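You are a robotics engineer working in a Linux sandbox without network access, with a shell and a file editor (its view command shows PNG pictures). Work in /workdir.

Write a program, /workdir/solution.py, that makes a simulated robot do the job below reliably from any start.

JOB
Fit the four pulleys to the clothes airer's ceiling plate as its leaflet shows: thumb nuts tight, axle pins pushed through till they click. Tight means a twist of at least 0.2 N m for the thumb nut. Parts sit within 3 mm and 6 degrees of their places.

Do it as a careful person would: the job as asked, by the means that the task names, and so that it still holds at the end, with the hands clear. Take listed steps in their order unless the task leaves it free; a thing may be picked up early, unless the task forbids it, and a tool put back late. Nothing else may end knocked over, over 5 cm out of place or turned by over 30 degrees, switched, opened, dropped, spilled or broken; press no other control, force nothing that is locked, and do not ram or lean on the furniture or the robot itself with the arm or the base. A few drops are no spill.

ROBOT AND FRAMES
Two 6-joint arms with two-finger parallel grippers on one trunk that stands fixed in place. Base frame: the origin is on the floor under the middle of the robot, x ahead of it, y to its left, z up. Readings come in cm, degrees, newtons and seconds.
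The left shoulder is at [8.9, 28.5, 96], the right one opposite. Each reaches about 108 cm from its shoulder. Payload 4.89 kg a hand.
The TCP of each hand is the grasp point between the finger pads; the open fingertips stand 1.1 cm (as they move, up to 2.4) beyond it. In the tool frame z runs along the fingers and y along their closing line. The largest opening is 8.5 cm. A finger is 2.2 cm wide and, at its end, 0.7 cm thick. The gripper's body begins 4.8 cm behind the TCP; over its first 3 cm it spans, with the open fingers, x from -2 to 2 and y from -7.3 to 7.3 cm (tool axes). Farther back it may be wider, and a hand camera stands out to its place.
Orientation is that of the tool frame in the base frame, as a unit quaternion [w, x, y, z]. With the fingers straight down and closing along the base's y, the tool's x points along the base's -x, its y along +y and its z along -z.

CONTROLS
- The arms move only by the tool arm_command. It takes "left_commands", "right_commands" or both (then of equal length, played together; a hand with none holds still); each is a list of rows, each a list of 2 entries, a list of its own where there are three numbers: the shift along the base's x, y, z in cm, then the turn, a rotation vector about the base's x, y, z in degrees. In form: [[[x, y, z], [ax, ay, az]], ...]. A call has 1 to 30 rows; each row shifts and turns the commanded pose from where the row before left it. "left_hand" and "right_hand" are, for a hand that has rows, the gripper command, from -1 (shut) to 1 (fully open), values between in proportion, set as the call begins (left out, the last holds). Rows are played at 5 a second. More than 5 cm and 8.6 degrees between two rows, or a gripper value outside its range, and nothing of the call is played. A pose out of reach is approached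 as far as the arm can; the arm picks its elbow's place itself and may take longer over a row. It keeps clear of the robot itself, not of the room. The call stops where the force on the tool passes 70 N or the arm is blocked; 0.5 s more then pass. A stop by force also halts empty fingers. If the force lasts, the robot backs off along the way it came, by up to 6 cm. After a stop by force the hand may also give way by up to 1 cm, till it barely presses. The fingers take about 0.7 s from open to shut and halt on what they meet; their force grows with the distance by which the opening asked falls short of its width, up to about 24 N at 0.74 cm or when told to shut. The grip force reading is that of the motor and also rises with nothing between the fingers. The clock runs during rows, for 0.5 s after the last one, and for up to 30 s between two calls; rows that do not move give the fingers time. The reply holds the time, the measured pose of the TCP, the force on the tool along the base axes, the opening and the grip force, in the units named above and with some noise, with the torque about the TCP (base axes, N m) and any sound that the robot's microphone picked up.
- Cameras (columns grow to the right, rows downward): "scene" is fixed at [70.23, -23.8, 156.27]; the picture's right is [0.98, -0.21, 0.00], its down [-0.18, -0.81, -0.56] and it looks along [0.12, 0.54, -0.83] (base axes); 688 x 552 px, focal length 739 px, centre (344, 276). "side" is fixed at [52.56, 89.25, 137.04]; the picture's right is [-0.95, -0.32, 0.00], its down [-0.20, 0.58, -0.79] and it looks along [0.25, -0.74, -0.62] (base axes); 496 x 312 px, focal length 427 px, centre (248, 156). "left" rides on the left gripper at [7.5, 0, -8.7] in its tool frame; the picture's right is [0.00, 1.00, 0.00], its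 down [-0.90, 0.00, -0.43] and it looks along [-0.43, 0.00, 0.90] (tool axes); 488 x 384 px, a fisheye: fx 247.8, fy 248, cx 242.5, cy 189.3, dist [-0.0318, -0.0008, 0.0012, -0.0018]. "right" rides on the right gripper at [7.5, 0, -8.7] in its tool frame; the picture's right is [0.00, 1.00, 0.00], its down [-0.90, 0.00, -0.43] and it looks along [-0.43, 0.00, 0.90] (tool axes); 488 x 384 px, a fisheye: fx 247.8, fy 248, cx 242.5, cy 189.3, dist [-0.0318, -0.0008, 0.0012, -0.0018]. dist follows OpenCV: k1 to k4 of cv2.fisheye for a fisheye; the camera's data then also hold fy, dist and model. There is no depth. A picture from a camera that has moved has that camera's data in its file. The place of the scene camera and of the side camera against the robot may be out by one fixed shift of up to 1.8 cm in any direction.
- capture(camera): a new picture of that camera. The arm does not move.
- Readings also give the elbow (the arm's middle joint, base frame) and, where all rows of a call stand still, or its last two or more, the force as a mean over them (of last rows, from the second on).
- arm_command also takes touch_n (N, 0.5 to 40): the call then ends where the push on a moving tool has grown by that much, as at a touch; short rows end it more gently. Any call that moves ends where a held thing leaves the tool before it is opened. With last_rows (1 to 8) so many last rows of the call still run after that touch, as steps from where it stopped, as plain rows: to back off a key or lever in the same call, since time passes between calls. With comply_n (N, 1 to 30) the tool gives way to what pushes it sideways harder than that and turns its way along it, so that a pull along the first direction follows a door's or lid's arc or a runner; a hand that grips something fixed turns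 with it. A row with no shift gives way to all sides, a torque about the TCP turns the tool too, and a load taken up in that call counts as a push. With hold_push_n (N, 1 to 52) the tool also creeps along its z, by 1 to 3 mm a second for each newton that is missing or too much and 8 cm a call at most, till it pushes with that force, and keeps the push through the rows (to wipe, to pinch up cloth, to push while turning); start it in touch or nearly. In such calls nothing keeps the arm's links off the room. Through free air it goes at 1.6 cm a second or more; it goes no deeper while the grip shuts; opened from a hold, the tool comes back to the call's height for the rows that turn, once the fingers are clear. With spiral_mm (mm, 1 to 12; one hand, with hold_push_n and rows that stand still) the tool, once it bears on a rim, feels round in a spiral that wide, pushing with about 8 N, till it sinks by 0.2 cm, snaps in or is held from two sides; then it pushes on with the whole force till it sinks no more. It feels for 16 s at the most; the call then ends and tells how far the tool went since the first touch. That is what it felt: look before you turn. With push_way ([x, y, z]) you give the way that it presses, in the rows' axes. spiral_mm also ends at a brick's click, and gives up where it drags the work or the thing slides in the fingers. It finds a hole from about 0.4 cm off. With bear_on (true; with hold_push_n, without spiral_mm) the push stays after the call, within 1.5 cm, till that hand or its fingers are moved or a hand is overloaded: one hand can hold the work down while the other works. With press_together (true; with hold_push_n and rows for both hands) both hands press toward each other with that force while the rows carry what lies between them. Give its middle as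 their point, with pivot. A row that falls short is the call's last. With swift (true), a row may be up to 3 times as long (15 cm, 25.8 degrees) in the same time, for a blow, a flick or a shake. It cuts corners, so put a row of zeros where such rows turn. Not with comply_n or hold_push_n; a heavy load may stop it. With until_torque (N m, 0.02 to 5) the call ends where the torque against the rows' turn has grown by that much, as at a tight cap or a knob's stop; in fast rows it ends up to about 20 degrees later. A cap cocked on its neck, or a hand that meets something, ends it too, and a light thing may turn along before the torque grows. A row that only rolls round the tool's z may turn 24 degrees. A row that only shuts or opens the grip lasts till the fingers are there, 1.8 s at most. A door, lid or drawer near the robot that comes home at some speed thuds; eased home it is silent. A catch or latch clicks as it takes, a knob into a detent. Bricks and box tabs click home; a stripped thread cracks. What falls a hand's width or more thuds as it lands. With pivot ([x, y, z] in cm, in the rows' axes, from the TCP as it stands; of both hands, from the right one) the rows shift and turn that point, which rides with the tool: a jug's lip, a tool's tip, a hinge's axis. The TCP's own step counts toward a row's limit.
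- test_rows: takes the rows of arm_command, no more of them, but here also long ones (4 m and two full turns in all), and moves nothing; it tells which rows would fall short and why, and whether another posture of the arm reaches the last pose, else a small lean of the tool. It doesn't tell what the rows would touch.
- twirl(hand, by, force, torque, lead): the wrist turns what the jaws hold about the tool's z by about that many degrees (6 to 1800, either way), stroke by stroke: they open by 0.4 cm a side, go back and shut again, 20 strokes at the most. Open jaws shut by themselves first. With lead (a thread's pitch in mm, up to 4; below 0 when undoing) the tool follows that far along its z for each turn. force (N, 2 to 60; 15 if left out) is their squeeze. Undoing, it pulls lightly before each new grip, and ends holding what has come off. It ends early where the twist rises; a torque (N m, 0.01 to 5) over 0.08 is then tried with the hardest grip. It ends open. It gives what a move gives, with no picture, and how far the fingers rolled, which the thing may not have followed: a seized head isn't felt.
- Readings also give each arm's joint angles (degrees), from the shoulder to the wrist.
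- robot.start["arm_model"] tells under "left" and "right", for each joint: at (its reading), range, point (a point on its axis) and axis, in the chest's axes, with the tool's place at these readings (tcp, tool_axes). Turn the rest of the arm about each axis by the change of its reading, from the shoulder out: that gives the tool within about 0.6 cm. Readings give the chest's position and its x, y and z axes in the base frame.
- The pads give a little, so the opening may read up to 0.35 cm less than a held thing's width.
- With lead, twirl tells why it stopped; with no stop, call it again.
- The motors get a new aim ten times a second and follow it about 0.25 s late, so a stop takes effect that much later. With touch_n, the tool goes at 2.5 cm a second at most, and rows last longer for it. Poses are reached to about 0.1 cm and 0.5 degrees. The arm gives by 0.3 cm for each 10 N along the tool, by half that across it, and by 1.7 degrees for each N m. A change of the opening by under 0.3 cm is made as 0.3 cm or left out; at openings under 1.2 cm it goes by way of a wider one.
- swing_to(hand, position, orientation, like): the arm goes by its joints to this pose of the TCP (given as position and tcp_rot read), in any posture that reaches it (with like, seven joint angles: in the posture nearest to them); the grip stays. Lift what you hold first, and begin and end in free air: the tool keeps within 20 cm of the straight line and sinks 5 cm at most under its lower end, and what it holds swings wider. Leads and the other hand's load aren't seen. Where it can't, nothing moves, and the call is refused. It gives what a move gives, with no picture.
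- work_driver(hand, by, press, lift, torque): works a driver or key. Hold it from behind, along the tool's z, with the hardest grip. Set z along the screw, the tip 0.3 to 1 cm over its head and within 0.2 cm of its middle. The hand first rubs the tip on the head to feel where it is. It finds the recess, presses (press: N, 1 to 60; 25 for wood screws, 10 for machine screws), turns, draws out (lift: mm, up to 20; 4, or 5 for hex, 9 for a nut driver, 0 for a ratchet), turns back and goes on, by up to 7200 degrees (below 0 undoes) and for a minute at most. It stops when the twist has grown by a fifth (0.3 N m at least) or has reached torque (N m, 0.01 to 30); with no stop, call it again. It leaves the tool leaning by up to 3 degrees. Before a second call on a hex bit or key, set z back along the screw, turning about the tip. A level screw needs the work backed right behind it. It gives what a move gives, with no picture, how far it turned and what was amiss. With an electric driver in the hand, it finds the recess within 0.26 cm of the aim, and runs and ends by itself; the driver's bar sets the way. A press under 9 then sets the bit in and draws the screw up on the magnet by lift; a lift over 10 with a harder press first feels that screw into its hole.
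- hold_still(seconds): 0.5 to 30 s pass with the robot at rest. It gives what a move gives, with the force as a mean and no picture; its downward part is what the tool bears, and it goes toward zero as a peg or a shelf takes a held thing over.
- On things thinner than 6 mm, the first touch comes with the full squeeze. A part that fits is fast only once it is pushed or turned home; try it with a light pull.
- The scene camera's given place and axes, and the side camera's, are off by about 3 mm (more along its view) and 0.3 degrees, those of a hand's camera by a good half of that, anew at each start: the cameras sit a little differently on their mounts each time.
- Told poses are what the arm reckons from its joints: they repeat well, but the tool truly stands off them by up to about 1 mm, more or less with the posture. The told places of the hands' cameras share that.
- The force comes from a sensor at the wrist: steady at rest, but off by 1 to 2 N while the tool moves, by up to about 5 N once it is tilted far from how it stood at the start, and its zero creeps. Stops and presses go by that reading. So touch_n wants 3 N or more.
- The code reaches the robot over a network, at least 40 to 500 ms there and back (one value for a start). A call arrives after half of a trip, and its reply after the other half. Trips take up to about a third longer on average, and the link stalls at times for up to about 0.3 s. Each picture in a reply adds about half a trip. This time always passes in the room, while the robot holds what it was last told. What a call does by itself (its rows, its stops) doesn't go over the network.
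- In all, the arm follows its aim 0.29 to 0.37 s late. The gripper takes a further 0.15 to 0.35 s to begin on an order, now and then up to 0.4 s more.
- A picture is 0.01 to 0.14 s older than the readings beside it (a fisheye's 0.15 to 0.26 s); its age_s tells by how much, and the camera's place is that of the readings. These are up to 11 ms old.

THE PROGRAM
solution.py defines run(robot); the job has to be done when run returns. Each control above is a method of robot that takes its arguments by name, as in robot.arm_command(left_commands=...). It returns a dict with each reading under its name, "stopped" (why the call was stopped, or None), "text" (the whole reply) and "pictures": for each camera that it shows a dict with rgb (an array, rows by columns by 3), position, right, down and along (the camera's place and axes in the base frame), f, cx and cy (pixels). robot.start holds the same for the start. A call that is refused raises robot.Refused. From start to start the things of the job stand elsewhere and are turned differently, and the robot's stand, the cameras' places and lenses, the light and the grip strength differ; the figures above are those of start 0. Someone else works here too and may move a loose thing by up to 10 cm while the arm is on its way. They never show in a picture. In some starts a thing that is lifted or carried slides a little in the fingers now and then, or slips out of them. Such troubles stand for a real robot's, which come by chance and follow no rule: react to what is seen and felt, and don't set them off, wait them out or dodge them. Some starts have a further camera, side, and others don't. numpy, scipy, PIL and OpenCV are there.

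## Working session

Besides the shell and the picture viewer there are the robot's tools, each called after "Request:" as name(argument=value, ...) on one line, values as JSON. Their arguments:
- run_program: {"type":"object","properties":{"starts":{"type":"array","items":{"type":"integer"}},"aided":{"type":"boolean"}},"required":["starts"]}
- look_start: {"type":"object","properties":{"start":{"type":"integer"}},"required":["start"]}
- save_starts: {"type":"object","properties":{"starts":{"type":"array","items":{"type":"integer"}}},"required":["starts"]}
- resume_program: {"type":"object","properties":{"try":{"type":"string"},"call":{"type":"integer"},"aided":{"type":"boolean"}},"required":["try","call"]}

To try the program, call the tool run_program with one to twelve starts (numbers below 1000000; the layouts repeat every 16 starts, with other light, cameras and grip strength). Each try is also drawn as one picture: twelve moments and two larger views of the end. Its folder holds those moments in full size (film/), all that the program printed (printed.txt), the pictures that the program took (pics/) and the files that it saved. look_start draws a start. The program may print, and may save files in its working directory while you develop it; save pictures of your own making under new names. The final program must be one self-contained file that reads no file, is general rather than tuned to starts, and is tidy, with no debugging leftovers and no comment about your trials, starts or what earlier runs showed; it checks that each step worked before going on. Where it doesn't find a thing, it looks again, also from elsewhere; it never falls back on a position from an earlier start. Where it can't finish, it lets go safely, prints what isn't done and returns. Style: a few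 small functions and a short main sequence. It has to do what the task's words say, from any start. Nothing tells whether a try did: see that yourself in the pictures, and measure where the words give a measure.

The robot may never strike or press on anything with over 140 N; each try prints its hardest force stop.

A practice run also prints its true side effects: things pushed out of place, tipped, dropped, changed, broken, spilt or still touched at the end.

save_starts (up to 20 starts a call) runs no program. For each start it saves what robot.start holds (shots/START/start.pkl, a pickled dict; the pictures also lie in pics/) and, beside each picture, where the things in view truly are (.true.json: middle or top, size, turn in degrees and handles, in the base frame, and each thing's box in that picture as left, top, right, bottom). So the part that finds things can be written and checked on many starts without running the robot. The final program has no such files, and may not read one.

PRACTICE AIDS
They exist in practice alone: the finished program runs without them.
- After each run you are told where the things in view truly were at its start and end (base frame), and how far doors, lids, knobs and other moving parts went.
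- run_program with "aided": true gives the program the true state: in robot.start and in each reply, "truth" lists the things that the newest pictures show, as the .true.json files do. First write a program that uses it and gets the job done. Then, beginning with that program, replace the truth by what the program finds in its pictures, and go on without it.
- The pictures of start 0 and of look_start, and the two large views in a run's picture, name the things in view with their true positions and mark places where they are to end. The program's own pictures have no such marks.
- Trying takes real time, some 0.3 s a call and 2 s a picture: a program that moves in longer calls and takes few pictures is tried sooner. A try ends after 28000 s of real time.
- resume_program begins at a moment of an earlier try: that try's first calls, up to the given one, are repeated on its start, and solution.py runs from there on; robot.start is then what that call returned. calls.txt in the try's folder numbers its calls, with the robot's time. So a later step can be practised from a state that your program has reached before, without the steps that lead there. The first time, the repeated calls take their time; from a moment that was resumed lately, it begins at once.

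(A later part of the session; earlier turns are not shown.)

```bash
cd /workdir; grep -v spot runs/017_start208/log.txt | cut -c1-200 | head -230
```

```text
   24.5 #  17 calibrated [78.41 26.31 72.39] 4.64 0.99 [-0.08  0.13  0.2  -0.11  0.34 -0.21] [1.09 0.03]
   38.8 #  23 take yoke [90.79 41.39 75.69] [-0.1  -0.01 -0.01] [-0.5  0.   1.3]
   40.3 #  25    TRUE gripped yoke [ 0.04 -0.01  0.01] yaw -0.54 tilt 90 [72.0, 75.4]
   44.7 #  29 plate [78.4  26.33 72.34] 4.58 0.91
   44.7 #  29 held yoke [-0.07 -0.02  0.  ] 1.00
   44.7 #  29    TRUE held yoke [ 0.11  0.   -0.02] yaw 0.08 tilt 90 [75.8, 79.2]
   50.5 #  33   lower [-0.02  0.02  0.48] [-0.6  0.4  0.3] stopped in row 8 (left hand): the force on the tool changed by as much as was asked; the commanded pose now li
   51.5 #  34   lower [-0.01  0.03  0.25] [-0.1  0.6  0.2] None
   52.4 #  35   lower [-0.02 -0.    0.01] [0.9 0.5 0.8] None
   55.3 #  38 plate [78.46 26.33 72.42] 4.58 1.00
   55.3 #  38    TRUE placed yoke [ 0.08 -0.02  0.01] yaw -0.58 tilt 90 [72.4, 75.8]
   63.4 #  44 take yoke [91.13 24.89 75.69] [-0.02  0.02 -0.06] [ 0.3 -0.1  1.1]
   65.1 #  46    TRUE gripped yoke [ 0.11 -0.04  0.01] yaw -0.04 tilt 90 [72.0, 75.4]
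   69.5 #  50 plate [78.38 26.34 72.38] 4.68 0.90
   69.5 #  50 held yoke [-0.03  0.01  0.  ] 1.00
   69.5 #  50    TRUE held yoke [ 0.12 -0.02 -0.03] yaw -0.47 tilt 90 [75.8, 79.2]
   74.9 #  53   lower [-0.02 -0.03  0.01] [-0.3  0.1  0.9] stopped in row 9 (left hand): the force on the tool changed by as much as was asked; the commanded pose now li
   77.8 #  56 plate [78.43 26.32 72.42] 4.62 0.94
   77.8 #  56    TRUE placed yoke [ 0.03 -0.02  0.01] yaw -0.62 tilt 90 [72.4, 75.8]
   83.6 #  60 take yoke [94.53 18.67 75.78] [ 0.03 -0.    0.07] [-0.3 -0.2  1.9]
   85.3 #  62    TRUE gripped yoke [-0.01 -0.    0.01] yaw -0.36 tilt 90 [72.0, 75.4]
   89.9 #  66 plate [78.33 26.33 72.43] 4.62 0.82
   89.9 #  66 held yoke [-0.04  0.   -0.  ] 0.97
   89.9 #  66    TRUE held yoke [ 0.05 -0.04 -0.04] yaw -0.43 tilt 90 [75.8, 79.2]
   93.9 #  68   lower [ 0.04 -0.01 -0.03] [-1.1 -1.5  0.6] stopped in row 9 (left hand): the force on the tool changed by as much as was asked; the commanded pose now li
   96.8 #  71 plate [78.34 26.33 72.54] 4.76 0.91
   96.8 #  71    TRUE placed yoke [ 0.13 -0.07  0.01] yaw -0.76 tilt 90 [72.4, 75.8]
  104.3 #  76 take yoke [92.55 32.85 75.69] [-0.01  0.01 -0.05] [-0.6  0.5  1.2]
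  105.8 #  78    TRUE gripped yoke [0.09 0.03 0.01] yaw -0.17 tilt 90 [72.0, 75.4]
  110.6 #  82 plate [78.39 26.26 72.23] 4.64 0.73
  110.6 #  82 held yoke [-0.01 -0.01  0.  ] 0.98
  110.6 #  82    TRUE held yoke [ 0.14 -0.03 -0.03] yaw -0.55 tilt 90 [75.8, 79.2]
  114.5 #  85   lower [ 0.01 -0.06  1.43] [-1.1  0.   1. ] stopped in row 4 (left hand): the force on the tool changed by as much as was asked; the commanded pose now li
  115.5 #  86   lower [-0.01 -0.06  1.4 ] [-1.1  0.1  3.4] None
  116.4 #  87   lower [-0.02 -0.01  1.21] [ 0.3  0.2 -0.7] None
  117.4 #  88   lower [-0.01 -0.01  0.89] [ 0.4 -0.5 -0.8] None
  118.3 #  89   lower [-0.03  0.    0.64] [ 0.2 -0.2 -0.1] None
  119.2 #  90   lower [-0.03  0.01  0.34] [-0.2 -0.3 -0.3] None
  123.1 #  94 plate [78.3  26.33 72.61] 4.70 0.89
  123.1 #  94    TRUE placed yoke [ 0.08 -0.09  0.01] yaw -0.70 tilt 90 [72.4, 75.8]
  128.9 #  98 take thumb nut [87.97 10.51 74.74] [-0.04  0.03 -0.1 ] [-0.6 -0.1  1. ]
  130.7 # 100    TRUE gripped thumb nut [ 0.03 -0.02  0.01] yaw 164.00 tilt 1 [72.0, 73.4]
  135.7 # 104 plate [78.44 26.27 72.4 ] 4.64 0.92
  135.7 # 104 held thumb nut [-0.09 -0.01  0.  ] 0.68
  135.7 # 104    TRUE held thumb nut [ 0.1  -0.04 -0.01] yaw -170.00 tilt 1 [75.9, 77.3]
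  139.8 # 107   lower [-0.    0.    0.48] [-1.3 -0.1  0.6] stopped in row 5 (left hand): the force on the tool changed by as much as was asked; the commanded pose now li
  140.7 # 108   lower [-0.    0.01  0.47] [-2.7  0.1  4.3] None
  141.6 # 109   lower [-0.12 -0.02  0.21] [-0.7  0.3 -0.5] None
  142.6 # 110   lower [-0.15  0.03  0.01] [-1.3 -0.1  0.9] None
  145.5 # 113 plate [78.48 26.34 72.33] 4.73 0.97
  145.5 # 113    TRUE placed thumb nut [-0.03  0.    0.01] yaw -171.00 tilt 0 [73.3, 74.7]
  153.9 # 118   stroke 155.40 True [-0.02 -0.01 -0.05] [0.1 0.2 3.8] [0.   0.03 0.03]
  166.5 # 122   stroke 479.60 True [-0.    0.   -0.16] [-0.2  0.2  1.7] [-0.05 -0.06  0.04]
  177.2 # 126   stroke 803.70 True [-0.   -0.02 -0.11] [-0.4 -0.1  4.2] [ 0.   -0.06  0.01]
  187.8 # 130   stroke 1127.60 True [ 0.03 -0.02 -0.12] [-0.1 -0.3  1.4] [-0.03 -0.09  0.02]
  199.4 # 134   stroke 1451.40 True [-0.01 -0.04 -0.13] [0.4 0.5 0.8] [-0.09  0.02  0.01]
  210.9 # 138   stroke 1775.60 True [ 0.03 -0.02 -0.15] [0.2 0.6 0.9] [-0.11 -0.02  0.  ]
  225.0 # 142   stroke 2099.70 True [-0.01 -0.04 -0.15] [ 0.   0.4 -1.7] [-0.04 -0.04 -0.02]
  235.2 # 146   stroke 2423.60 False [ 0.02 -0.04 -0.07] [-0.1  0.   1.1] [-0.02 -0.1  -0.06]
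  238.1 # 149    TRUE run down thumb nut [-0.03  0.   -0.59] yaw -171.00 tilt 0 [72.7, 74.1]
  246.1 # 153 take thumb nut [75.41  6.58 74.74] [ 0.05  0.03 -0.06] [0.3 0.4 1.8]
  247.9 # 155    TRUE gripped thumb nut [ 0.2  -0.03  0.01] yaw 133.00 tilt 1 [72.0, 73.4]
  252.6 # 159 plate [78.4  26.3  72.38] 4.77 0.86
  252.6 # 159 held thumb nut [ 0.08  0.02 -0.  ] 0.71
  252.6 # 159    TRUE held thumb nut [0.18 0.01 0.04] yaw 164.00 tilt 1 [75.9, 77.3]
  258.0 # 163   lower [-0.02  0.03  0.42] [-0.1  0.4 -0.4] stopped in row 6 (left hand): the force on the tool changed by as much as was asked; the commanded pose now li
  258.9 # 164   lower [-0.05  0.05  0.18] [ 0.2  0.8 -0.3] None
  259.8 # 165   lower [-0.04  0.02 -0.  ] [-1.2 -1.   1. ] None
  262.9 # 168 plate [78.46 26.37 72.41] 4.76 0.95
  262.9 # 168    TRUE placed thumb nut [-0.01 -0.05  0.01] yaw 165.00 tilt 0 [73.3, 74.7]
  271.8 # 173   stroke 161.00 True [-0.03 -0.02 -0.08] [-0.9  0.1  3.6] [-0.01 -0.08  0.04]
  283.6 # 177   stroke 484.80 True [-0.02 -0.04 -0.15] [0.  0.3 1.1] [-0.01  0.04  0.04]
  294.8 # 181   stroke 808.60 True [-0.   -0.03 -0.12] [0.2 0.1 4.1] [0.   0.02 0.06]
  305.8 # 185   stroke 1132.80 True [-0.01 -0.06 -0.13] [-2.4 -3.1  3. ] [-0.03 -0.01  0.04]
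  316.4 # 189   stroke 1457.00 True [-0.03 -0.07 -0.15] [-0.8  0.   1.3] [ 0.02 -0.08  0.03]
  327.1 # 193   stroke 1780.90 True [ 0.01 -0.03 -0.12] [-0.5  1.   3.9] [-0.11 -0.08  0.05]
  345.1 # 197   stroke 2104.90 True [-0.02 -0.05 -0.17] [ 1.1 -2.5  0.6] [ 0.04 -0.04  0.05]
  353.8 # 201   stroke 2429.00 False [-0.01 -0.03 -0.07] [0.3 0.3 1.1] [-0.04 -0.03 -0.09]
  356.5 # 204    TRUE run down thumb nut [-0.01 -0.05 -0.59] yaw 163.00 tilt 0 [72.7, 74.1]
  366.8 # 210 take thumb nut [69.65  5.97 74.74] [ 0.03 -0.02 -0.05] [0.1 0.2 1.1]
  368.5 # 212    TRUE gripped thumb nut [ 0.08 -0.04  0.01] yaw -36.00 tilt 1 [72.0, 73.4]
  373.1 # 216 plate [78.41 26.34 72.38] 4.83 0.87
  373.1 # 216 held thumb nut [-0.07  0.02  0.  ] 0.71
  373.1 # 216    TRUE held thumb nut [ 0.1  -0.01  0.03] yaw -2.00 tilt 1 [75.8, 77.3]
  376.0 # 218   lower [-0.01 -0.01  0.49] [-1.1  0.2  2.2] stopped in row 5 (left hand): the force on the tool changed by as much as was asked; the commanded pose now li
  376.9 # 219   lower [-0.02 -0.    0.48] [-1.3  0.5  3.3] None
  377.9 # 220   lower [-0.05 -0.    0.44] [-2.1  0.4  5.7] None
  378.8 # 221   lower [-0.11  0.04  0.23] [-0.2 -0.7  0.3] None
  379.8 # 222   lower [-0.12  0.03 -0.01] [0.  0.  1.1] None
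  382.6 # 225 plate [78.44 26.4  72.44] 4.84 0.97
  382.6 # 225    TRUE placed thumb nut [ 0.02 -0.01  0.01] yaw -3.00 tilt 0 [73.3, 74.7]
  395.2 # 232   stroke 165.80 True [-0.06 -0.06 -0.01] [-2.4 -0.9  4.6] [-0.01 -0.04  0.03]
  406.4 # 236   stroke 490.30 True [ 0.01 -0.04 -0.22] [-0.7  0.   3.7] [-0.07 -0.16  0.02]
  417.4 # 240   stroke 814.50 True [ 0.01 -0.08 -0.04] [ 0.4 -0.4  4.1] [-0.02  0.01  0.03]
  428.4 # 244   stroke 1138.40 True [-0.01 -0.05 -0.08] [-2.5 -2.6  3.3] [-0.03 -0.01  0.03]
  440.4 # 248   stroke 1462.10 True [ 0.01  0.   -0.07] [-2.6 -3.8  2.2] [-0.02  0.    0.04]
  451.6 # 252   stroke 1786.00 True [ 0.05  0.02 -0.23] [ 0.4 -2.6  2.6] [-0.08 -0.03  0.03]
  466.6 # 256   stroke 2110.20 True [ 0.06  0.   -0.09] [0.  0.3 1.2] [-0.05 -0.06  0.03]
  476.4 # 260   stroke 2434.00 False [ 0.05 -0.02 -0.01] [-0.1  0.5  0.8] [-0.04 -0.05 -0.07]
  479.1 # 263    TRUE run down thumb nut [ 0.02 -0.01 -0.59] yaw -3.00 tilt 0 [72.7, 74.1]
  491.9 # 269 take thumb nut [101.27  10.79  74.99] [0.03 0.02 0.01] [-0.6 -0.6  0.8]
  493.4 # 271    TRUE gripped thumb nut [0.04 0.03 0.01] yaw -118.00 tilt 0 [72.0, 73.4]
  498.0 # 275 plate [78.41 26.38 72.45] 5.08 0.81
  498.0 # 275 held thumb nut [-0.02  0.    0.  ] 0.68
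  498.0 # 275    TRUE held thumb nut [ 0.14  0.04 -0.03] yaw -95.00 tilt 0 [75.8, 77.2]
  503.4 # 279   lower [-0.02  0.02  0.46] [-0.2 -0.2  0.6] stopped in row 6 (left hand): the force on the tool changed by as much as was asked; the commanded pose now li
  504.3 # 280   lower [-0.02  0.04  0.2 ] [-0.9  0.4 -0.1] None
  505.3 # 281   lower [ 0.04  0.04 -0.01] [-2.3 -1.  -0.2] None
  508.2 # 284 plate [78.52 26.42 72.5 ] 5.10 0.87
  508.2 # 284    TRUE placed thumb nut [-0.02  0.03  0.01] yaw -96.00 tilt 0 [73.3, 74.7]
  518.0 # 289   stroke 171.40 True [-0.01  0.02 -0.08] [0.1 0.3 4.3] [-0.03  0.03  0.04]
  528.6 # 293   stroke 495.50 True [ 0.    0.   -0.18] [-0.7  0.   0.9] [-0.01 -0.1   0.04]
  539.3 # 297   stroke 819.40 True [ 0.07  0.   -0.15] [0.8 0.3 4.2] [-0.11  0.03  0.03]
  551.0 # 301   stroke 1143.50 True [ 0.    0.01 -0.17] [-0.8  0.1  1.1] [-0.04 -0.13  0.05]
  561.6 # 305   stroke 1467.50 True [ 0.03  0.02 -0.16] [-0.6  0.7  3.5] [-0.11 -0.08  0.04]
  573.5 # 309   stroke 1791.80 True [ 0.01 -0.01 -0.13] [ 1.4 -2.7  3.3] [0.09 0.01 0.04]
  588.1 # 313   stroke 2115.70 True [-0.04 -0.05 -0.17] [-0.4 -2.   2.2] [-0.08 -0.03  0.04]
  596.8 # 317   stroke 2440.30 False [-0.01 -0.1  -0.07] [-0.8  1.1  1.7] [-0.08 -0.04 -0.09]
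  599.5 # 320    TRUE run down thumb nut [-0.03 -0.07 -0.59] yaw -99.00 tilt 0 [72.7, 74.1]
  604.6 # 322 plate [78.55 26.39 72.38] 5.17 1.00
  613.3 # 326 hold [0.01 0.02 0.01] [ 0.6 -0.6  1. ]
  614.6 # 327   hold [0.01 0.01 0.  ] [-2.5 -3.9 13.3]
  616.1 # 328   hold [-0.  0.  0.] [-7.5 -6.1 29.7]
  617.3 # 329   hold [-0.02 -0.02 -0.01] [-4.1 -3.7 35.6]
  618.2 # 330   hold [-0.04 -0.03 -0.01] [ 0.6  0.7 35.8]
  620.3 # 332 plate [78.54 26.36 72.35] 5.09 1.00
  629.1 # 337   twist -0.21 stopped in row 6 (left hand): the torque grew by the amount asked; the commanded pose is now the measured one -79.61 [-0.5  0.7  1.2]
  629.1 # 338    TRUE twisted thumb nut [-0.03 -0.02 -0.59] yaw 176.00 tilt 0 [72.7, 74.1]
  636.9 # 342   twist -0.28 stopped in row 3 (left hand): the torque grew by the amount asked; the commanded pose is now the measured one -64.42 [-0.3  1.2  1.1]
  636.9 # 343    TRUE twisted thumb nut [-0.03 -0.02 -0.59] yaw 173.00 tilt 0 [72.7, 74.1]
  645.1 # 347   twist -0.15 stopped in row 11 (left hand): the torque grew by the amount asked; the commanded pose is now the measured one -93.73 [-0.4  1.3  1. ]
  645.1 # 348    TRUE twisted thumb nut [-0.02  0.08 -0.59] yaw 165.00 tilt 0 [72.7, 74.1]
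  651.7 # 352   twist -0.27 stopped in row 3 (left hand): the torque grew by the amount asked; the commanded pose is now the measured one -62.10 [0.2 0.8 1.5]
  651.7 # 353    TRUE twisted thumb nut [-0.13 -0.01 -0.59] yaw 163.00 tilt 0 [72.7, 74.1]
  657.6 # 357   twist -0.27 stopped in row 3 (left hand): the torque grew by the amount asked; the commanded pose is now the measured one -63.85 [0.5 0.5 1.7]
  657.6 # 358    TRUE twisted thumb nut [-0.02  0.08 -0.59] yaw 162.00 tilt 0 [72.7, 74.1]
  663.4 # 362   twist -0.27 stopped in row 3 (left hand): the torque grew by the amount asked; the commanded pose is now the measured one -63.44 [-1.4  1.3  4.1]
  663.4 # 363    TRUE twisted thumb nut [-0.12  0.09 -0.59] yaw 162.00 tilt 0 [72.7, 74.1]
  669.7 # 367   twist -0.22 stopped in row 3 (left hand): the torque grew by the amount asked; the commanded pose is now the measured one -64.42 [-1.4  0.1  4.8]
  669.7 # 368    TRUE twisted thumb nut [-0.02  0.08 -0.59] yaw 162.00 tilt 0 [72.7, 74.1]
  675.7 # 372   twist -0.13 stopped in row 3 (left hand): the torque grew by the amount asked; the commanded pose is now the measured one -64.52 [-3.5  0.   8.5]
  675.7 # 373    TRUE twisted thumb nut [-0.12  0.09 -0.59] yaw 162.00 tilt 0 [72.7, 74.1]
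  681.3 # 377   twist -0.07 stopped in row 3 (left hand): the torque grew by the amount asked; the commanded pose is now the measured one -64.84 [-2.2  1.   1.6]
  681.3 # 378    TRUE twisted thumb nut [-0.02  0.08 -0.59] yaw 162.00 tilt 0 [72.7, 74.1]
  686.9 # 382   twist -0.13 stopped in row 4 (left hand): the torque grew by the amount asked; the commanded pose is now the measured one -66.01 [-0.6  0.7  4.6]
  686.9 # 383    TRUE twisted thumb nut [-0.02  0.08 -0.59] yaw 161.00 tilt 0 [72.7, 74.1]
  692.6 # 387   twist -0.09 stopped in row 3 (left hand): the torque grew by the amount asked; the commanded pose is now the measured one -66.17 [-0.7  1.2  3.5]
  692.6 # 388    TRUE twisted thumb nut [-0.02  0.08 -0.59] yaw 161.00 tilt 0 [72.7, 74.1]
  698.4 # 392   twist -0.21 stopped in row 3 (left hand): the torque grew by the amount asked; the commanded pose is now the measured one -65.66 [ 0.  -0.5  1.6]
  698.4 # 393    TRUE twisted thumb nut [-0.12  0.09 -0.59] yaw 161.00 tilt 0 [72.7, 74.1]
  704.2 # 397   twist -0.14 stopped in row 3 (left hand): the torque grew by the amount asked; the commanded pose is now the measured one -65.09 [0.2 1.  1.2]
  704.2 # 398    TRUE twisted thumb nut [-0.11  0.19 -0.59] yaw 161.00 tilt 0 [72.7, 74.1]
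  709.9 # 402   twist -0.15 stopped in row 4 (left hand): the torque grew by the amount asked; the commanded pose is now the measured one -66.33 [-0.1  0.6  2.6]
  709.9 # 403    TRUE twisted thumb nut [-0.01  0.18 -0.59] yaw 161.00 tilt 0 [72.7, 74.1]
  715.5 # 407   twist -0.18 stopped in row 3 (left hand): the torque grew by the amount asked; the commanded pose is now the measured one -65.09 [-0.8  1.1  1.6]
  715.5 # 408    TRUE twisted thumb nut [-0.11  0.19 -0.59] yaw 161.00 tilt 0 [72.7, 74.1]
  721.3 # 412   twist -0.06 stopped in row 4 (left hand): the torque grew by the amount asked; the commanded pose is now the measured one -65.76 [-1.3  0.2  1.6]
  721.3 # 413    TRUE twisted thumb nut [-0.01  0.18 -0.59] yaw 161.00 tilt 0 [72.7, 74.1]
  727.1 # 417   twist -0.06 stopped in row 4 (left hand): the torque grew by the amount asked; the commanded pose is now the measured one -65.92 [-0.4 -0.3  1.2]
  727.1 # 418    TRUE twisted thumb nut [-0.11  0.19 -0.59] yaw 161.00 tilt 0 [72.7, 74.1]
  732.8 # 422   twist -0.27 stopped in row 4 (left hand): the torque grew by the amount asked; the commanded pose is now the measured one -66.08 [1.  0.6 1.8]
  732.8 # 423    TRUE twisted thumb nut [-0.11  0.19 -0.59] yaw 160.00 tilt 0 [72.7, 74.1]
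  738.7 # 427   twist -0.17 stopped in row 4 (left hand): the torque grew by the amount asked; the commanded pose is now the measured one -66.59 [-1.6  0.3  2.2]
  738.7 # 428    TRUE twisted thumb nut [-0.11  0.19 -0.59] yaw 160.00 tilt 0 [72.7, 74.1]
  744.3 # 432   twist -0.15 stopped in row 4 (left hand): the torque grew by the amount asked; the commanded pose is now the measured one -66.01 [-1.7 -0.6  1.5]
  744.3 # 433    TRUE twisted thumb nut [-0.11  0.19 -0.59] yaw 160.00 tilt 0 [72.7, 74.1]
  750.4 # 437   twist -0.19 stopped in row 4 (left hand): the torque grew by the amount asked; the commanded pose is now the measured one -65.76 [1.2 0.5 1.3]
  750.4 # 438    TRUE twisted thumb nut [-0.11  0.19 -0.59] yaw 160.00 tilt 0 [72.7, 74.1]
  755.8 # 442   twist -0.19 stopped in row 4 (left hand): the torque grew by the amount asked; the commanded pose is now the measured one -66.59 [0.4 1.2 1.7]
  755.8 # 443    TRUE twisted thumb nut [-0.11  0.19 -0.59] yaw 160.00 tilt 0 [72.7, 74.1]
  761.5 # 447   twist -0.12 stopped in row 4 (left hand): the torque grew by the amount asked; the commanded pose is now the measured one -65.92 [0.  0.2 1.5]
  761.5 # 448    TRUE twisted thumb nut [-0.11  0.19 -0.59] yaw 160.00 tilt 0 [72.7, 74.1]
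  768.2 # 452   twist -0.24 stopped in row 4 (left hand): the torque grew by the amount asked; the commanded pose is now the measured one -66.17 [-2.   1.4  5.3]
  768.2 # 453    TRUE twisted thumb nut [-0.11  0.19 -0.59] yaw 160.00 tilt 0 [72.7, 74.1]
  772.5 # 456 SETBACK tighten the thumb nut does not get tight None
  776.7 # 460 plate [78.31 26.58 72.38] 5.19 1.00
  785.0 # 466   twist -0.27 stopped in row 4 (left hand): the torque grew by the amount asked; the commanded pose is now the measured one -65.50 [1.2 0.9 1.2]
  785.0 # 467    TRUE twisted thumb nut [ 0.03 -0.05 -0.59] yaw 160.00 tilt 0 [72.7, 74.1]
  791.8 # 471   twist -0.19 stopped in row 4 (left hand): the torque grew by the amount asked; the commanded pose is now the measured one -66.49 [0.3 0.8 1.5]
  791.8 # 472    TRUE twisted thumb nut [ 0.03 -0.05 -0.59] yaw 160.00 tilt 0 [72.7, 74.1]
  798.0 # 476   twist -0.22 stopped in row 4 (left hand): the torque grew by the amount asked; the commanded pose is now the measured one -66.17 [-1.5  1.2  1.4]
  798.0 # 477    TRUE twisted thumb nut [ 0.03  0.05 -0.59] yaw 160.00 tilt 0 [72.7, 74.1]
  803.9 # 481   twist -0.14 stopped in row 4 (left hand): the torque grew by the amount asked; the commanded pose is now the measured one -66.33 [1.1 1.1 1.7]
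  803.9 # 482    TRUE twisted thumb nut [ 0.03  0.05 -0.59] yaw 160.00 tilt 0 [72.7, 74.1]
  809.8 # 486   twist -0.20 stopped in row 4 (left hand): the torque grew by the amount asked; the commanded pose is now the measured one -66.08 [-2.6  1.1  2.5]
  809.8 # 487    TRUE twisted thumb nut [ 0.03  0.05 -0.59] yaw 159.00 tilt 0 [72.7, 74.1]
  815.5 # 491   twist -0.19 stopped in row 4 (left hand): the torque grew by the amount asked; the commanded pose is now the measured one -66.33 [-0.9  0.4  2.3]
  815.5 # 492    TRUE twisted thumb nut [-0.07  0.06 -0.59] yaw 160.00 tilt 0 [72.7, 74.1]
  821.4 # 496   twist -0.19 stopped in row 4 (left hand): the torque grew by the amount asked; the commanded pose is now the measured one -66.90 [-0.2  0.2  1.7]
  821.4 # 497    TRUE twisted thumb nut [ 0.03  0.05 -0.59] yaw 159.00 tilt 0 [72.7, 74.1]
  827.0 # 501   twist -0.16 stopped in row 4 (left hand): the torque grew by the amount asked; the commanded pose is now the measured one -67.16 [0.  0.3 1.5]
  827.0 # 502    TRUE twisted thumb nut [ 0.03  0.05 -0.59] yaw 159.00 tilt 0 [72.7, 74.1]
  832.7 # 506   twist -0.21 stopped in row 4 (left hand): the torque grew by the amount asked; the commanded pose is now the measured one -66.90 [-0.1  0.7  2.8]
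  832.7 # 507    TRUE twisted thumb nut [-0.07  0.06 -0.59] yaw 159.00 tilt 0 [72.7, 74.1]
  839.1 # 511   twist -0.19 stopped in row 4 (left hand): the torque grew by the amount asked; the commanded pose is now the measured one -67.41 [-1.   0.1  1. ]
  839.1 # 512    TRUE twisted thumb nut [ 0.03  0.05 -0.59] yaw 159.00 tilt 0 [72.7, 74.1]
  844.9 # 516   twist -0.25 stopped in row 4 (left hand): the torque grew by the amount asked; the commanded pose is now the measured one -66.74 [-0.6  0.2  1.7]
  844.9 # 517    TRUE twisted thumb nut [-0.07  0.06 -0.59] yaw 159.00 tilt 0 [72.7, 74.1]
  850.8 # 521   twist -0.18 stopped in row 4 (left hand): the torque grew by the amount asked; the commanded pose is now the measured one -67.41 [-2.7  0.7  4. ]
  850.8 # 522    TRUE twisted thumb nut [ 0.04  0.15 -0.59] yaw 159.00 tilt 0 [72.7, 74.1]
  856.5 # 526   twist -0.25 stopped in row 4 (left hand): the torque grew by the amount asked; the commanded pose is now the measured one -66.74 [0.5 0.5 1.5]
  856.5 # 527    TRUE twisted thumb nut [-0.06  0.16 -0.59] yaw 159.00 tilt 0 [72.7, 74.1]
  862.1 # 531   twist -0.24 stopped in row 4 (left hand): the torque grew by the amount asked; the commanded pose is now the measured one -66.90 [-0.9  0.2  1.8]
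  862.1 # 532    TRUE twisted thumb nut [-0.06  0.16 -0.59] yaw 159.00 tilt 0 [72.7, 74.1]
  868.0 # 536   twist -0.27 stopped in row 4 (left hand): the torque grew by the amount asked; the commanded pose is now the measured one -67.00 [0.4 0.6 0.8]
  868.0 # 537    TRUE twisted thumb nut [-0.06  0.16 -0.59] yaw 159.00 tilt 0 [72.7, 74.1]
  874.0 # 541   twist -0.18 stopped in row 4 (left hand): the torque grew by the amount asked; the commanded pose is now the measured one -67.67 [-0.6  0.6  1.5]
  874.0 # 542    TRUE twisted thumb nut [ 0.04  0.15 -0.59] yaw 159.00 tilt 0 [72.7, 74.1]
  879.9 # 546   twist -0.19 stopped in row 4 (left hand): the torque grew by the amount asked; the commanded pose is now the measured one -67.57 [-0.1  0.3  1.1]
  879.9 # 547    TRUE twisted thumb nut [-0.16  0.17 -0.59] yaw 159.00 tilt 0 [72.7, 74.1]
  885.6 # 551   twist -0.15 stopped in row 4 (left hand): the torque grew by the amount asked; the commanded pose is now the measured one -68.24 [-0.6  0.   0.8]
  885.6 # 552    TRUE twisted thumb nut [ 0.04  0.15 -0.59] yaw 159.00 tilt 0 [72.7, 74.1]
  891.4 # 556   twist -0.12 stopped in row 4 (left hand): the torque grew by the amount asked; the commanded pose is now the measured one -67.98 [0.1 0.2 2.3]
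  891.4 # 557    TRUE twisted thumb nut [-0.16  0.17 -0.59] yaw 159.00 tilt 0 [72.7, 74.1]
  897.1 # 561   twist -0.14 stopped in row 4 (left hand): the torque grew by the amount asked; the commanded pose is now the measured one -67.98 [2.1 0.7 1.4]
  897.1 # 562    TRUE twisted thumb nut [-0.06  0.16 -0.59] yaw 159.00 tilt 0 [72.7, 74.1]
  902.8 # 566   twist 0.00 stopped in row 4 (left hand): the torque grew by the amount asked; the commanded pose is now the measured one -67.41 [-2.8 -0.1 10.3]
  902.8 # 567    TRUE twisted thumb nut [-0.06  0.16 -0.59] yaw 159.00 tilt 0 [72.7, 74.1]
  908.5 # 571   twist -0.10 stopped in row 4 (left hand): the torque grew by the amount asked; the commanded pose is now the measured one -67.41 [0.9 1.3 1. ]
  908.5 # 572    TRUE twisted thumb nut [-0.16  0.17 -0.59] yaw 159.00 tilt 0 [72.7, 74.1]
  914.4 # 576   twist -0.08 stopped in row 4 (left hand): the torque grew by the amount asked; the commanded pose is now the measured one -67.32 [1.4 0.3 1.6]
  914.4 # 577    TRUE twisted thumb nut [-0.06  0.16 -0.59] yaw 159.00 tilt 0 [72.7, 74.1]
  920.0 # 581   twist -0.20 stopped in row 4 (left hand): the torque grew by the amount asked; the commanded pose is now the measured one -66.90 [-1.8  0.5  3.9]
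  920.0 # 582    TRUE twisted thumb nut [-0.15  0.27 -0.59] yaw 159.00 tilt 0 [72.7, 74.1]
  924.6 # 585 SETBACK tighten the thumb nut does not get tight None
  929.4 # 589 plate [78.1  26.82 72.35] 5.35 1.00
  937.8 # 595   twist -0.22 stopped in row 4 (left hand): the torque grew by the amount asked; the commanded pose is now the measured one -66.90 [1.  0.7 3.2]
  937.8 # 596    TRUE twisted thumb nut [-0.03  0.01 -0.59] yaw 159.00 tilt 0 [72.7, 74.1]
  943.6 # 600   twist -0.15 stopped in row 4 (left hand): the torque grew by the amount asked; the commanded pose is now the measured one -67.32 [-1.   0.   1.4]
  943.6 # 601    TRUE twisted thumb nut [-0.03  0.01 -0.59] yaw 159.00 tilt 0 [72.7, 74.1]
```

```bash
cd /workdir; grep -v spot runs/017_start213/log.txt | cut -c1-150 | grep -v "plate \[" | tail -78; ls runs/017_start213; head -5 runs/017_start213/calls.txt
```

```text
   25.6 #  17 calibrated [81.15 11.63 72.33] -177.79 0.98 [ 0.03 -0.01  0.22 -0.31  0.02 -0.03] [0.05 1.33]
   43.2 #  23 take yoke [79.66 33.02 75.63] [ 0.04  0.   -0.01] [-0.5  0.3 -0.5]
   44.9 #  25    TRUE gripped yoke [ 0.02 -0.07  0.07] yaw 0.60 tilt 90 [72.0, 75.4]
   53.0 #  29 held yoke [-0.11 -0.    0.  ] 0.33
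   53.0 #  29    TRUE held yoke [-0.05  0.02  0.1 ] yaw -0.02 tilt 90 [75.8, 79.2]
   57.5 #  31   lower [-0.01  0.02  0.02] [0.1 0.1 0.7] stopped in row 9 (left hand): the force on the tool changed by as much as was asked; the comma
   60.8 #  34    TRUE placed yoke [-0.09 -0.    0.07] yaw -0.17 tilt 90 [72.4, 75.8]
   68.2 #  39 take yoke [91.08 13.51 75.63] [ 0.   -0.03 -0.03] [-0.6  0.8  0. ]
   70.0 #  41    TRUE gripped yoke [ 0.05 -0.04  0.07] yaw 0.42 tilt 90 [72.0, 75.4]
   78.1 #  45 held yoke [-0.08  0.    0.  ] 0.91
   78.1 #  45    TRUE held yoke [0.   0.06 0.06] yaw -0.01 tilt 90 [75.8, 79.2]
   82.4 #  47   lower [ 0.01 -0.05  0.03] [-0.7  0.4  2.5] None
   85.5 #  50    TRUE placed yoke [-0.04  0.13  0.07] yaw -0.23 tilt 90 [72.4, 75.8]
   98.1 #  56 take yoke [90.11  7.11 75.72] [-0.08 -0.02 -0.07] [-0.4  0.3 -0.2]
  100.0 #  58    TRUE gripped yoke [-0.03 -0.01  0.07] yaw 0.12 tilt 90 [72.0, 75.4]
  108.6 #  62 held yoke [-0.1   0.01 -0.  ] 0.94
  108.6 #  62    TRUE held yoke [-0.    0.08 -0.01] yaw -0.19 tilt 90 [75.7, 79.2]
  115.8 #  66   lower [0.03 0.01 0.  ] [-0.1  0.2  1.9] stopped in row 9 (left hand): the force on the tool changed by as much as was asked; the comma
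  119.2 #  69    TRUE placed yoke [0.05 0.06 0.07] yaw -0.20 tilt 90 [72.4, 75.8]
  124.6 #  71 SETBACK put_on the yoke is gone None
  148.9 #  87 take yoke [93.27 17.77 75.63] [-0.03  0.03 -0.1 ] [-0.6  0.1 -0.4]
  150.8 #  89    TRUE gripped yoke [ 0.04 -0.08  0.07] yaw -0.13 tilt 90 [72.0, 75.4]
  160.3 #  93 held yoke [-0.05 -0.01 -0.  ] 0.91
  160.3 #  93    TRUE held yoke [-0.01  0.06  0.01] yaw -0.18 tilt 90 [75.8, 79.2]
  165.9 #  96   lower [0.06 0.04 0.02] [0.9 0.2 2.1] stopped in row 9 (left hand): the force on the tool changed by as much as was asked; the commande
  169.1 #  99    TRUE placed yoke [0.06 0.02 0.07] yaw -0.27 tilt 90 [72.4, 75.8]
  181.2 # 105 take thumb nut [68.44  8.87 74.68] [ 0.08 -0.05  0.1 ] [0.6 0.1 0.1]
  182.8 # 107    TRUE gripped thumb nut [-0.05  0.01  0.07] yaw -176.00 tilt 1 [72.0, 73.4]
  187.7 # 111 held thumb nut [-0. -0.  0.] 0.70
  187.7 # 111    TRUE held thumb nut [-0.03 -0.03  0.11] yaw -145.00 tilt 1 [75.9, 77.3]
  192.8 # 114   lower [ 0.    0.01 -0.02] [0.4 0.  0.8] stopped in row 6 (left hand): the force on the tool changed by as much as was asked; the comma
  195.9 # 117    TRUE placed thumb nut [ 0.13 -0.05  0.07] yaw -145.00 tilt 0 [73.3, 74.7]
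  206.2 # 123   stroke 167.00 True [ 0.09  0.02 -0.04] [0.3 1.1 2.8] [-0.16  0.    0.02]
  217.9 # 127   stroke 490.90 True [ 0.04  0.01 -0.12] [-0.1 -0.1 -1.2] [-0.01  0.02  0.02]
  229.8 # 131   stroke 815.10 True [ 0.06  0.01 -0.12] [-0.8  0.3  1.8] [-0.01 -0.03  0.03]
  241.2 # 135   stroke 1139.00 True [ 0.07  0.03 -0.14] [ 0.4 -0.1 -0.6] [0.02 0.02 0.02]
  252.3 # 139   stroke 1463.20 True [ 0.03  0.   -0.13] [0.1 0.5 2. ] [-0.01  0.1   0.01]
  264.4 # 143   stroke 1787.30 True [ 0.02  0.   -0.14] [-0.5  1.3 -0.5] [-0.11  0.    0.01]
  279.8 # 147   stroke 2111.40 True [ 0.04  0.   -0.12] [-0.3  0.9 -2.8] [-0.11 -0.07 -0.01]
  290.3 # 151   stroke 2435.10 False [ 0.06  0.01 -0.03] [-0.2  1.4 -1.3] [-0.16 -0.03 -0.09]
  293.3 # 154    TRUE run down thumb nut [ 0.13 -0.05 -0.53] yaw -147.00 tilt 0 [72.7, 74.1]
  303.4 # 159 take thumb nut [67.72 -2.   74.68] [ 0.01 -0.02  0.05] [-0.5  0.5 -0.7]
  305.1 # 161    TRUE gripped thumb nut [-0.02 -0.    0.07] yaw -20.00 tilt 0 [72.0, 73.4]
  310.2 # 165 held thumb nut [ 0.01 -0.02 -0.  ] 0.76
  310.2 # 165    TRUE held thumb nut [-0.05  0.01  0.13] yaw 18.00 tilt 0 [75.9, 77.3]
  316.4 # 169   lower [ 0.08 -0.01 -0.01] [ 0.3 -0.3  1.3] stopped in row 6 (left hand): the force on the tool changed by as much as was asked; the co
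  319.7 # 172    TRUE placed thumb nut [ 0.07 -0.07  0.07] yaw 18.00 tilt 0 [73.3, 74.7]
  331.3 # 179   stroke 172.40 True [0.1  0.05 0.02] [3.3 0.5 1.6] [-0.21  0.02  0.02]
  342.8 # 183   stroke 496.90 True [-0.26 -0.07 -0.19] [-3.9  0.8  2.4] [-0.06  0.07  0.02]
  352.0 # 187   stroke 820.60 False [ 0.13  0.01 -0.09] [ 0.6 -0.7 -1. ] [0.   0.12 0.03]
  354.8 # 190    TRUE run down thumb nut [ 0.08  0.13 -0.03] yaw -143.00 tilt 0 [73.2, 74.6]
  366.2 # 194 take thumb nut [97.74 -2.15 74.92] [0.09 0.   0.04] [0.6 1.2 1.2]
  368.1 # 196    TRUE gripped thumb nut [ 0.02 -0.1   0.07] yaw 134.00 tilt 0 [72.0, 73.4]
  373.5 # 200 held thumb nut [ 0.08 -0.07  0.  ] 0.55
  373.5 # 200    TRUE held thumb nut [ 0.02 -0.11  0.11] yaw 162.00 tilt 0 [75.9, 77.3]
  379.9 # 204   lower [-0.01 -0.05 -0.02] [ 0.   0.6 -0.3] stopped in row 6 (left hand): the force on the tool changed by as much as was asked; the co
  383.0 # 207    TRUE placed thumb nut [ 0.02 -0.07  0.07] yaw 163.00 tilt 0 [73.3, 74.7]
  393.0 # 212   stroke 177.40 True [ 0.04  0.03 -0.08] [-0.1  0.6  2.8] [-0.08  0.    0.03]
  404.7 # 216   stroke 501.40 True [ 0.01  0.03 -0.06] [0.6 0.5 2.2] [-0.1   0.07  0.02]
  416.2 # 220   stroke 825.30 True [ 0.01  0.03 -0.13] [ 0.   1.  -0.4] [-0.17  0.    0.03]
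  427.6 # 224   stroke 1149.50 True [-0.    0.05 -0.11] [ 0.3  0.5 -0.5] [-0.06  0.05  0.02]
  439.7 # 228   stroke 1473.90 True [-0.02  0.   -0.1 ] [-0.2  0.7  1.8] [-0.09 -0.02  0.02]
  451.4 # 232   stroke 1798.20 True [-0.03  0.01 -0.1 ] [0.2 0.6 1.6] [-0.06  0.08  0.01]
  466.6 # 236   stroke 2122.40 True [ 0.02  0.02 -0.11] [-0.4 -0.1 -3.5] [ 0.01 -0.11  0.  ]
  476.8 # 240   stroke 2446.30 False [0.01 0.01 0.03] [ 0.9  0.4 -1.3] [-0.06  0.1  -0.19]
  479.7 # 243    TRUE run down thumb nut [ 0.02 -0.07 -0.53] yaw 151.00 tilt 0 [72.7, 74.1]
calls.txt
film
film.png
log.txt
pics
printed.txt
solution.py
1 2.2 s arm_command
2 3.9 s arm_command
3 4.1 s capture
4 6.1 s arm_command
5 6.3 s capture
```

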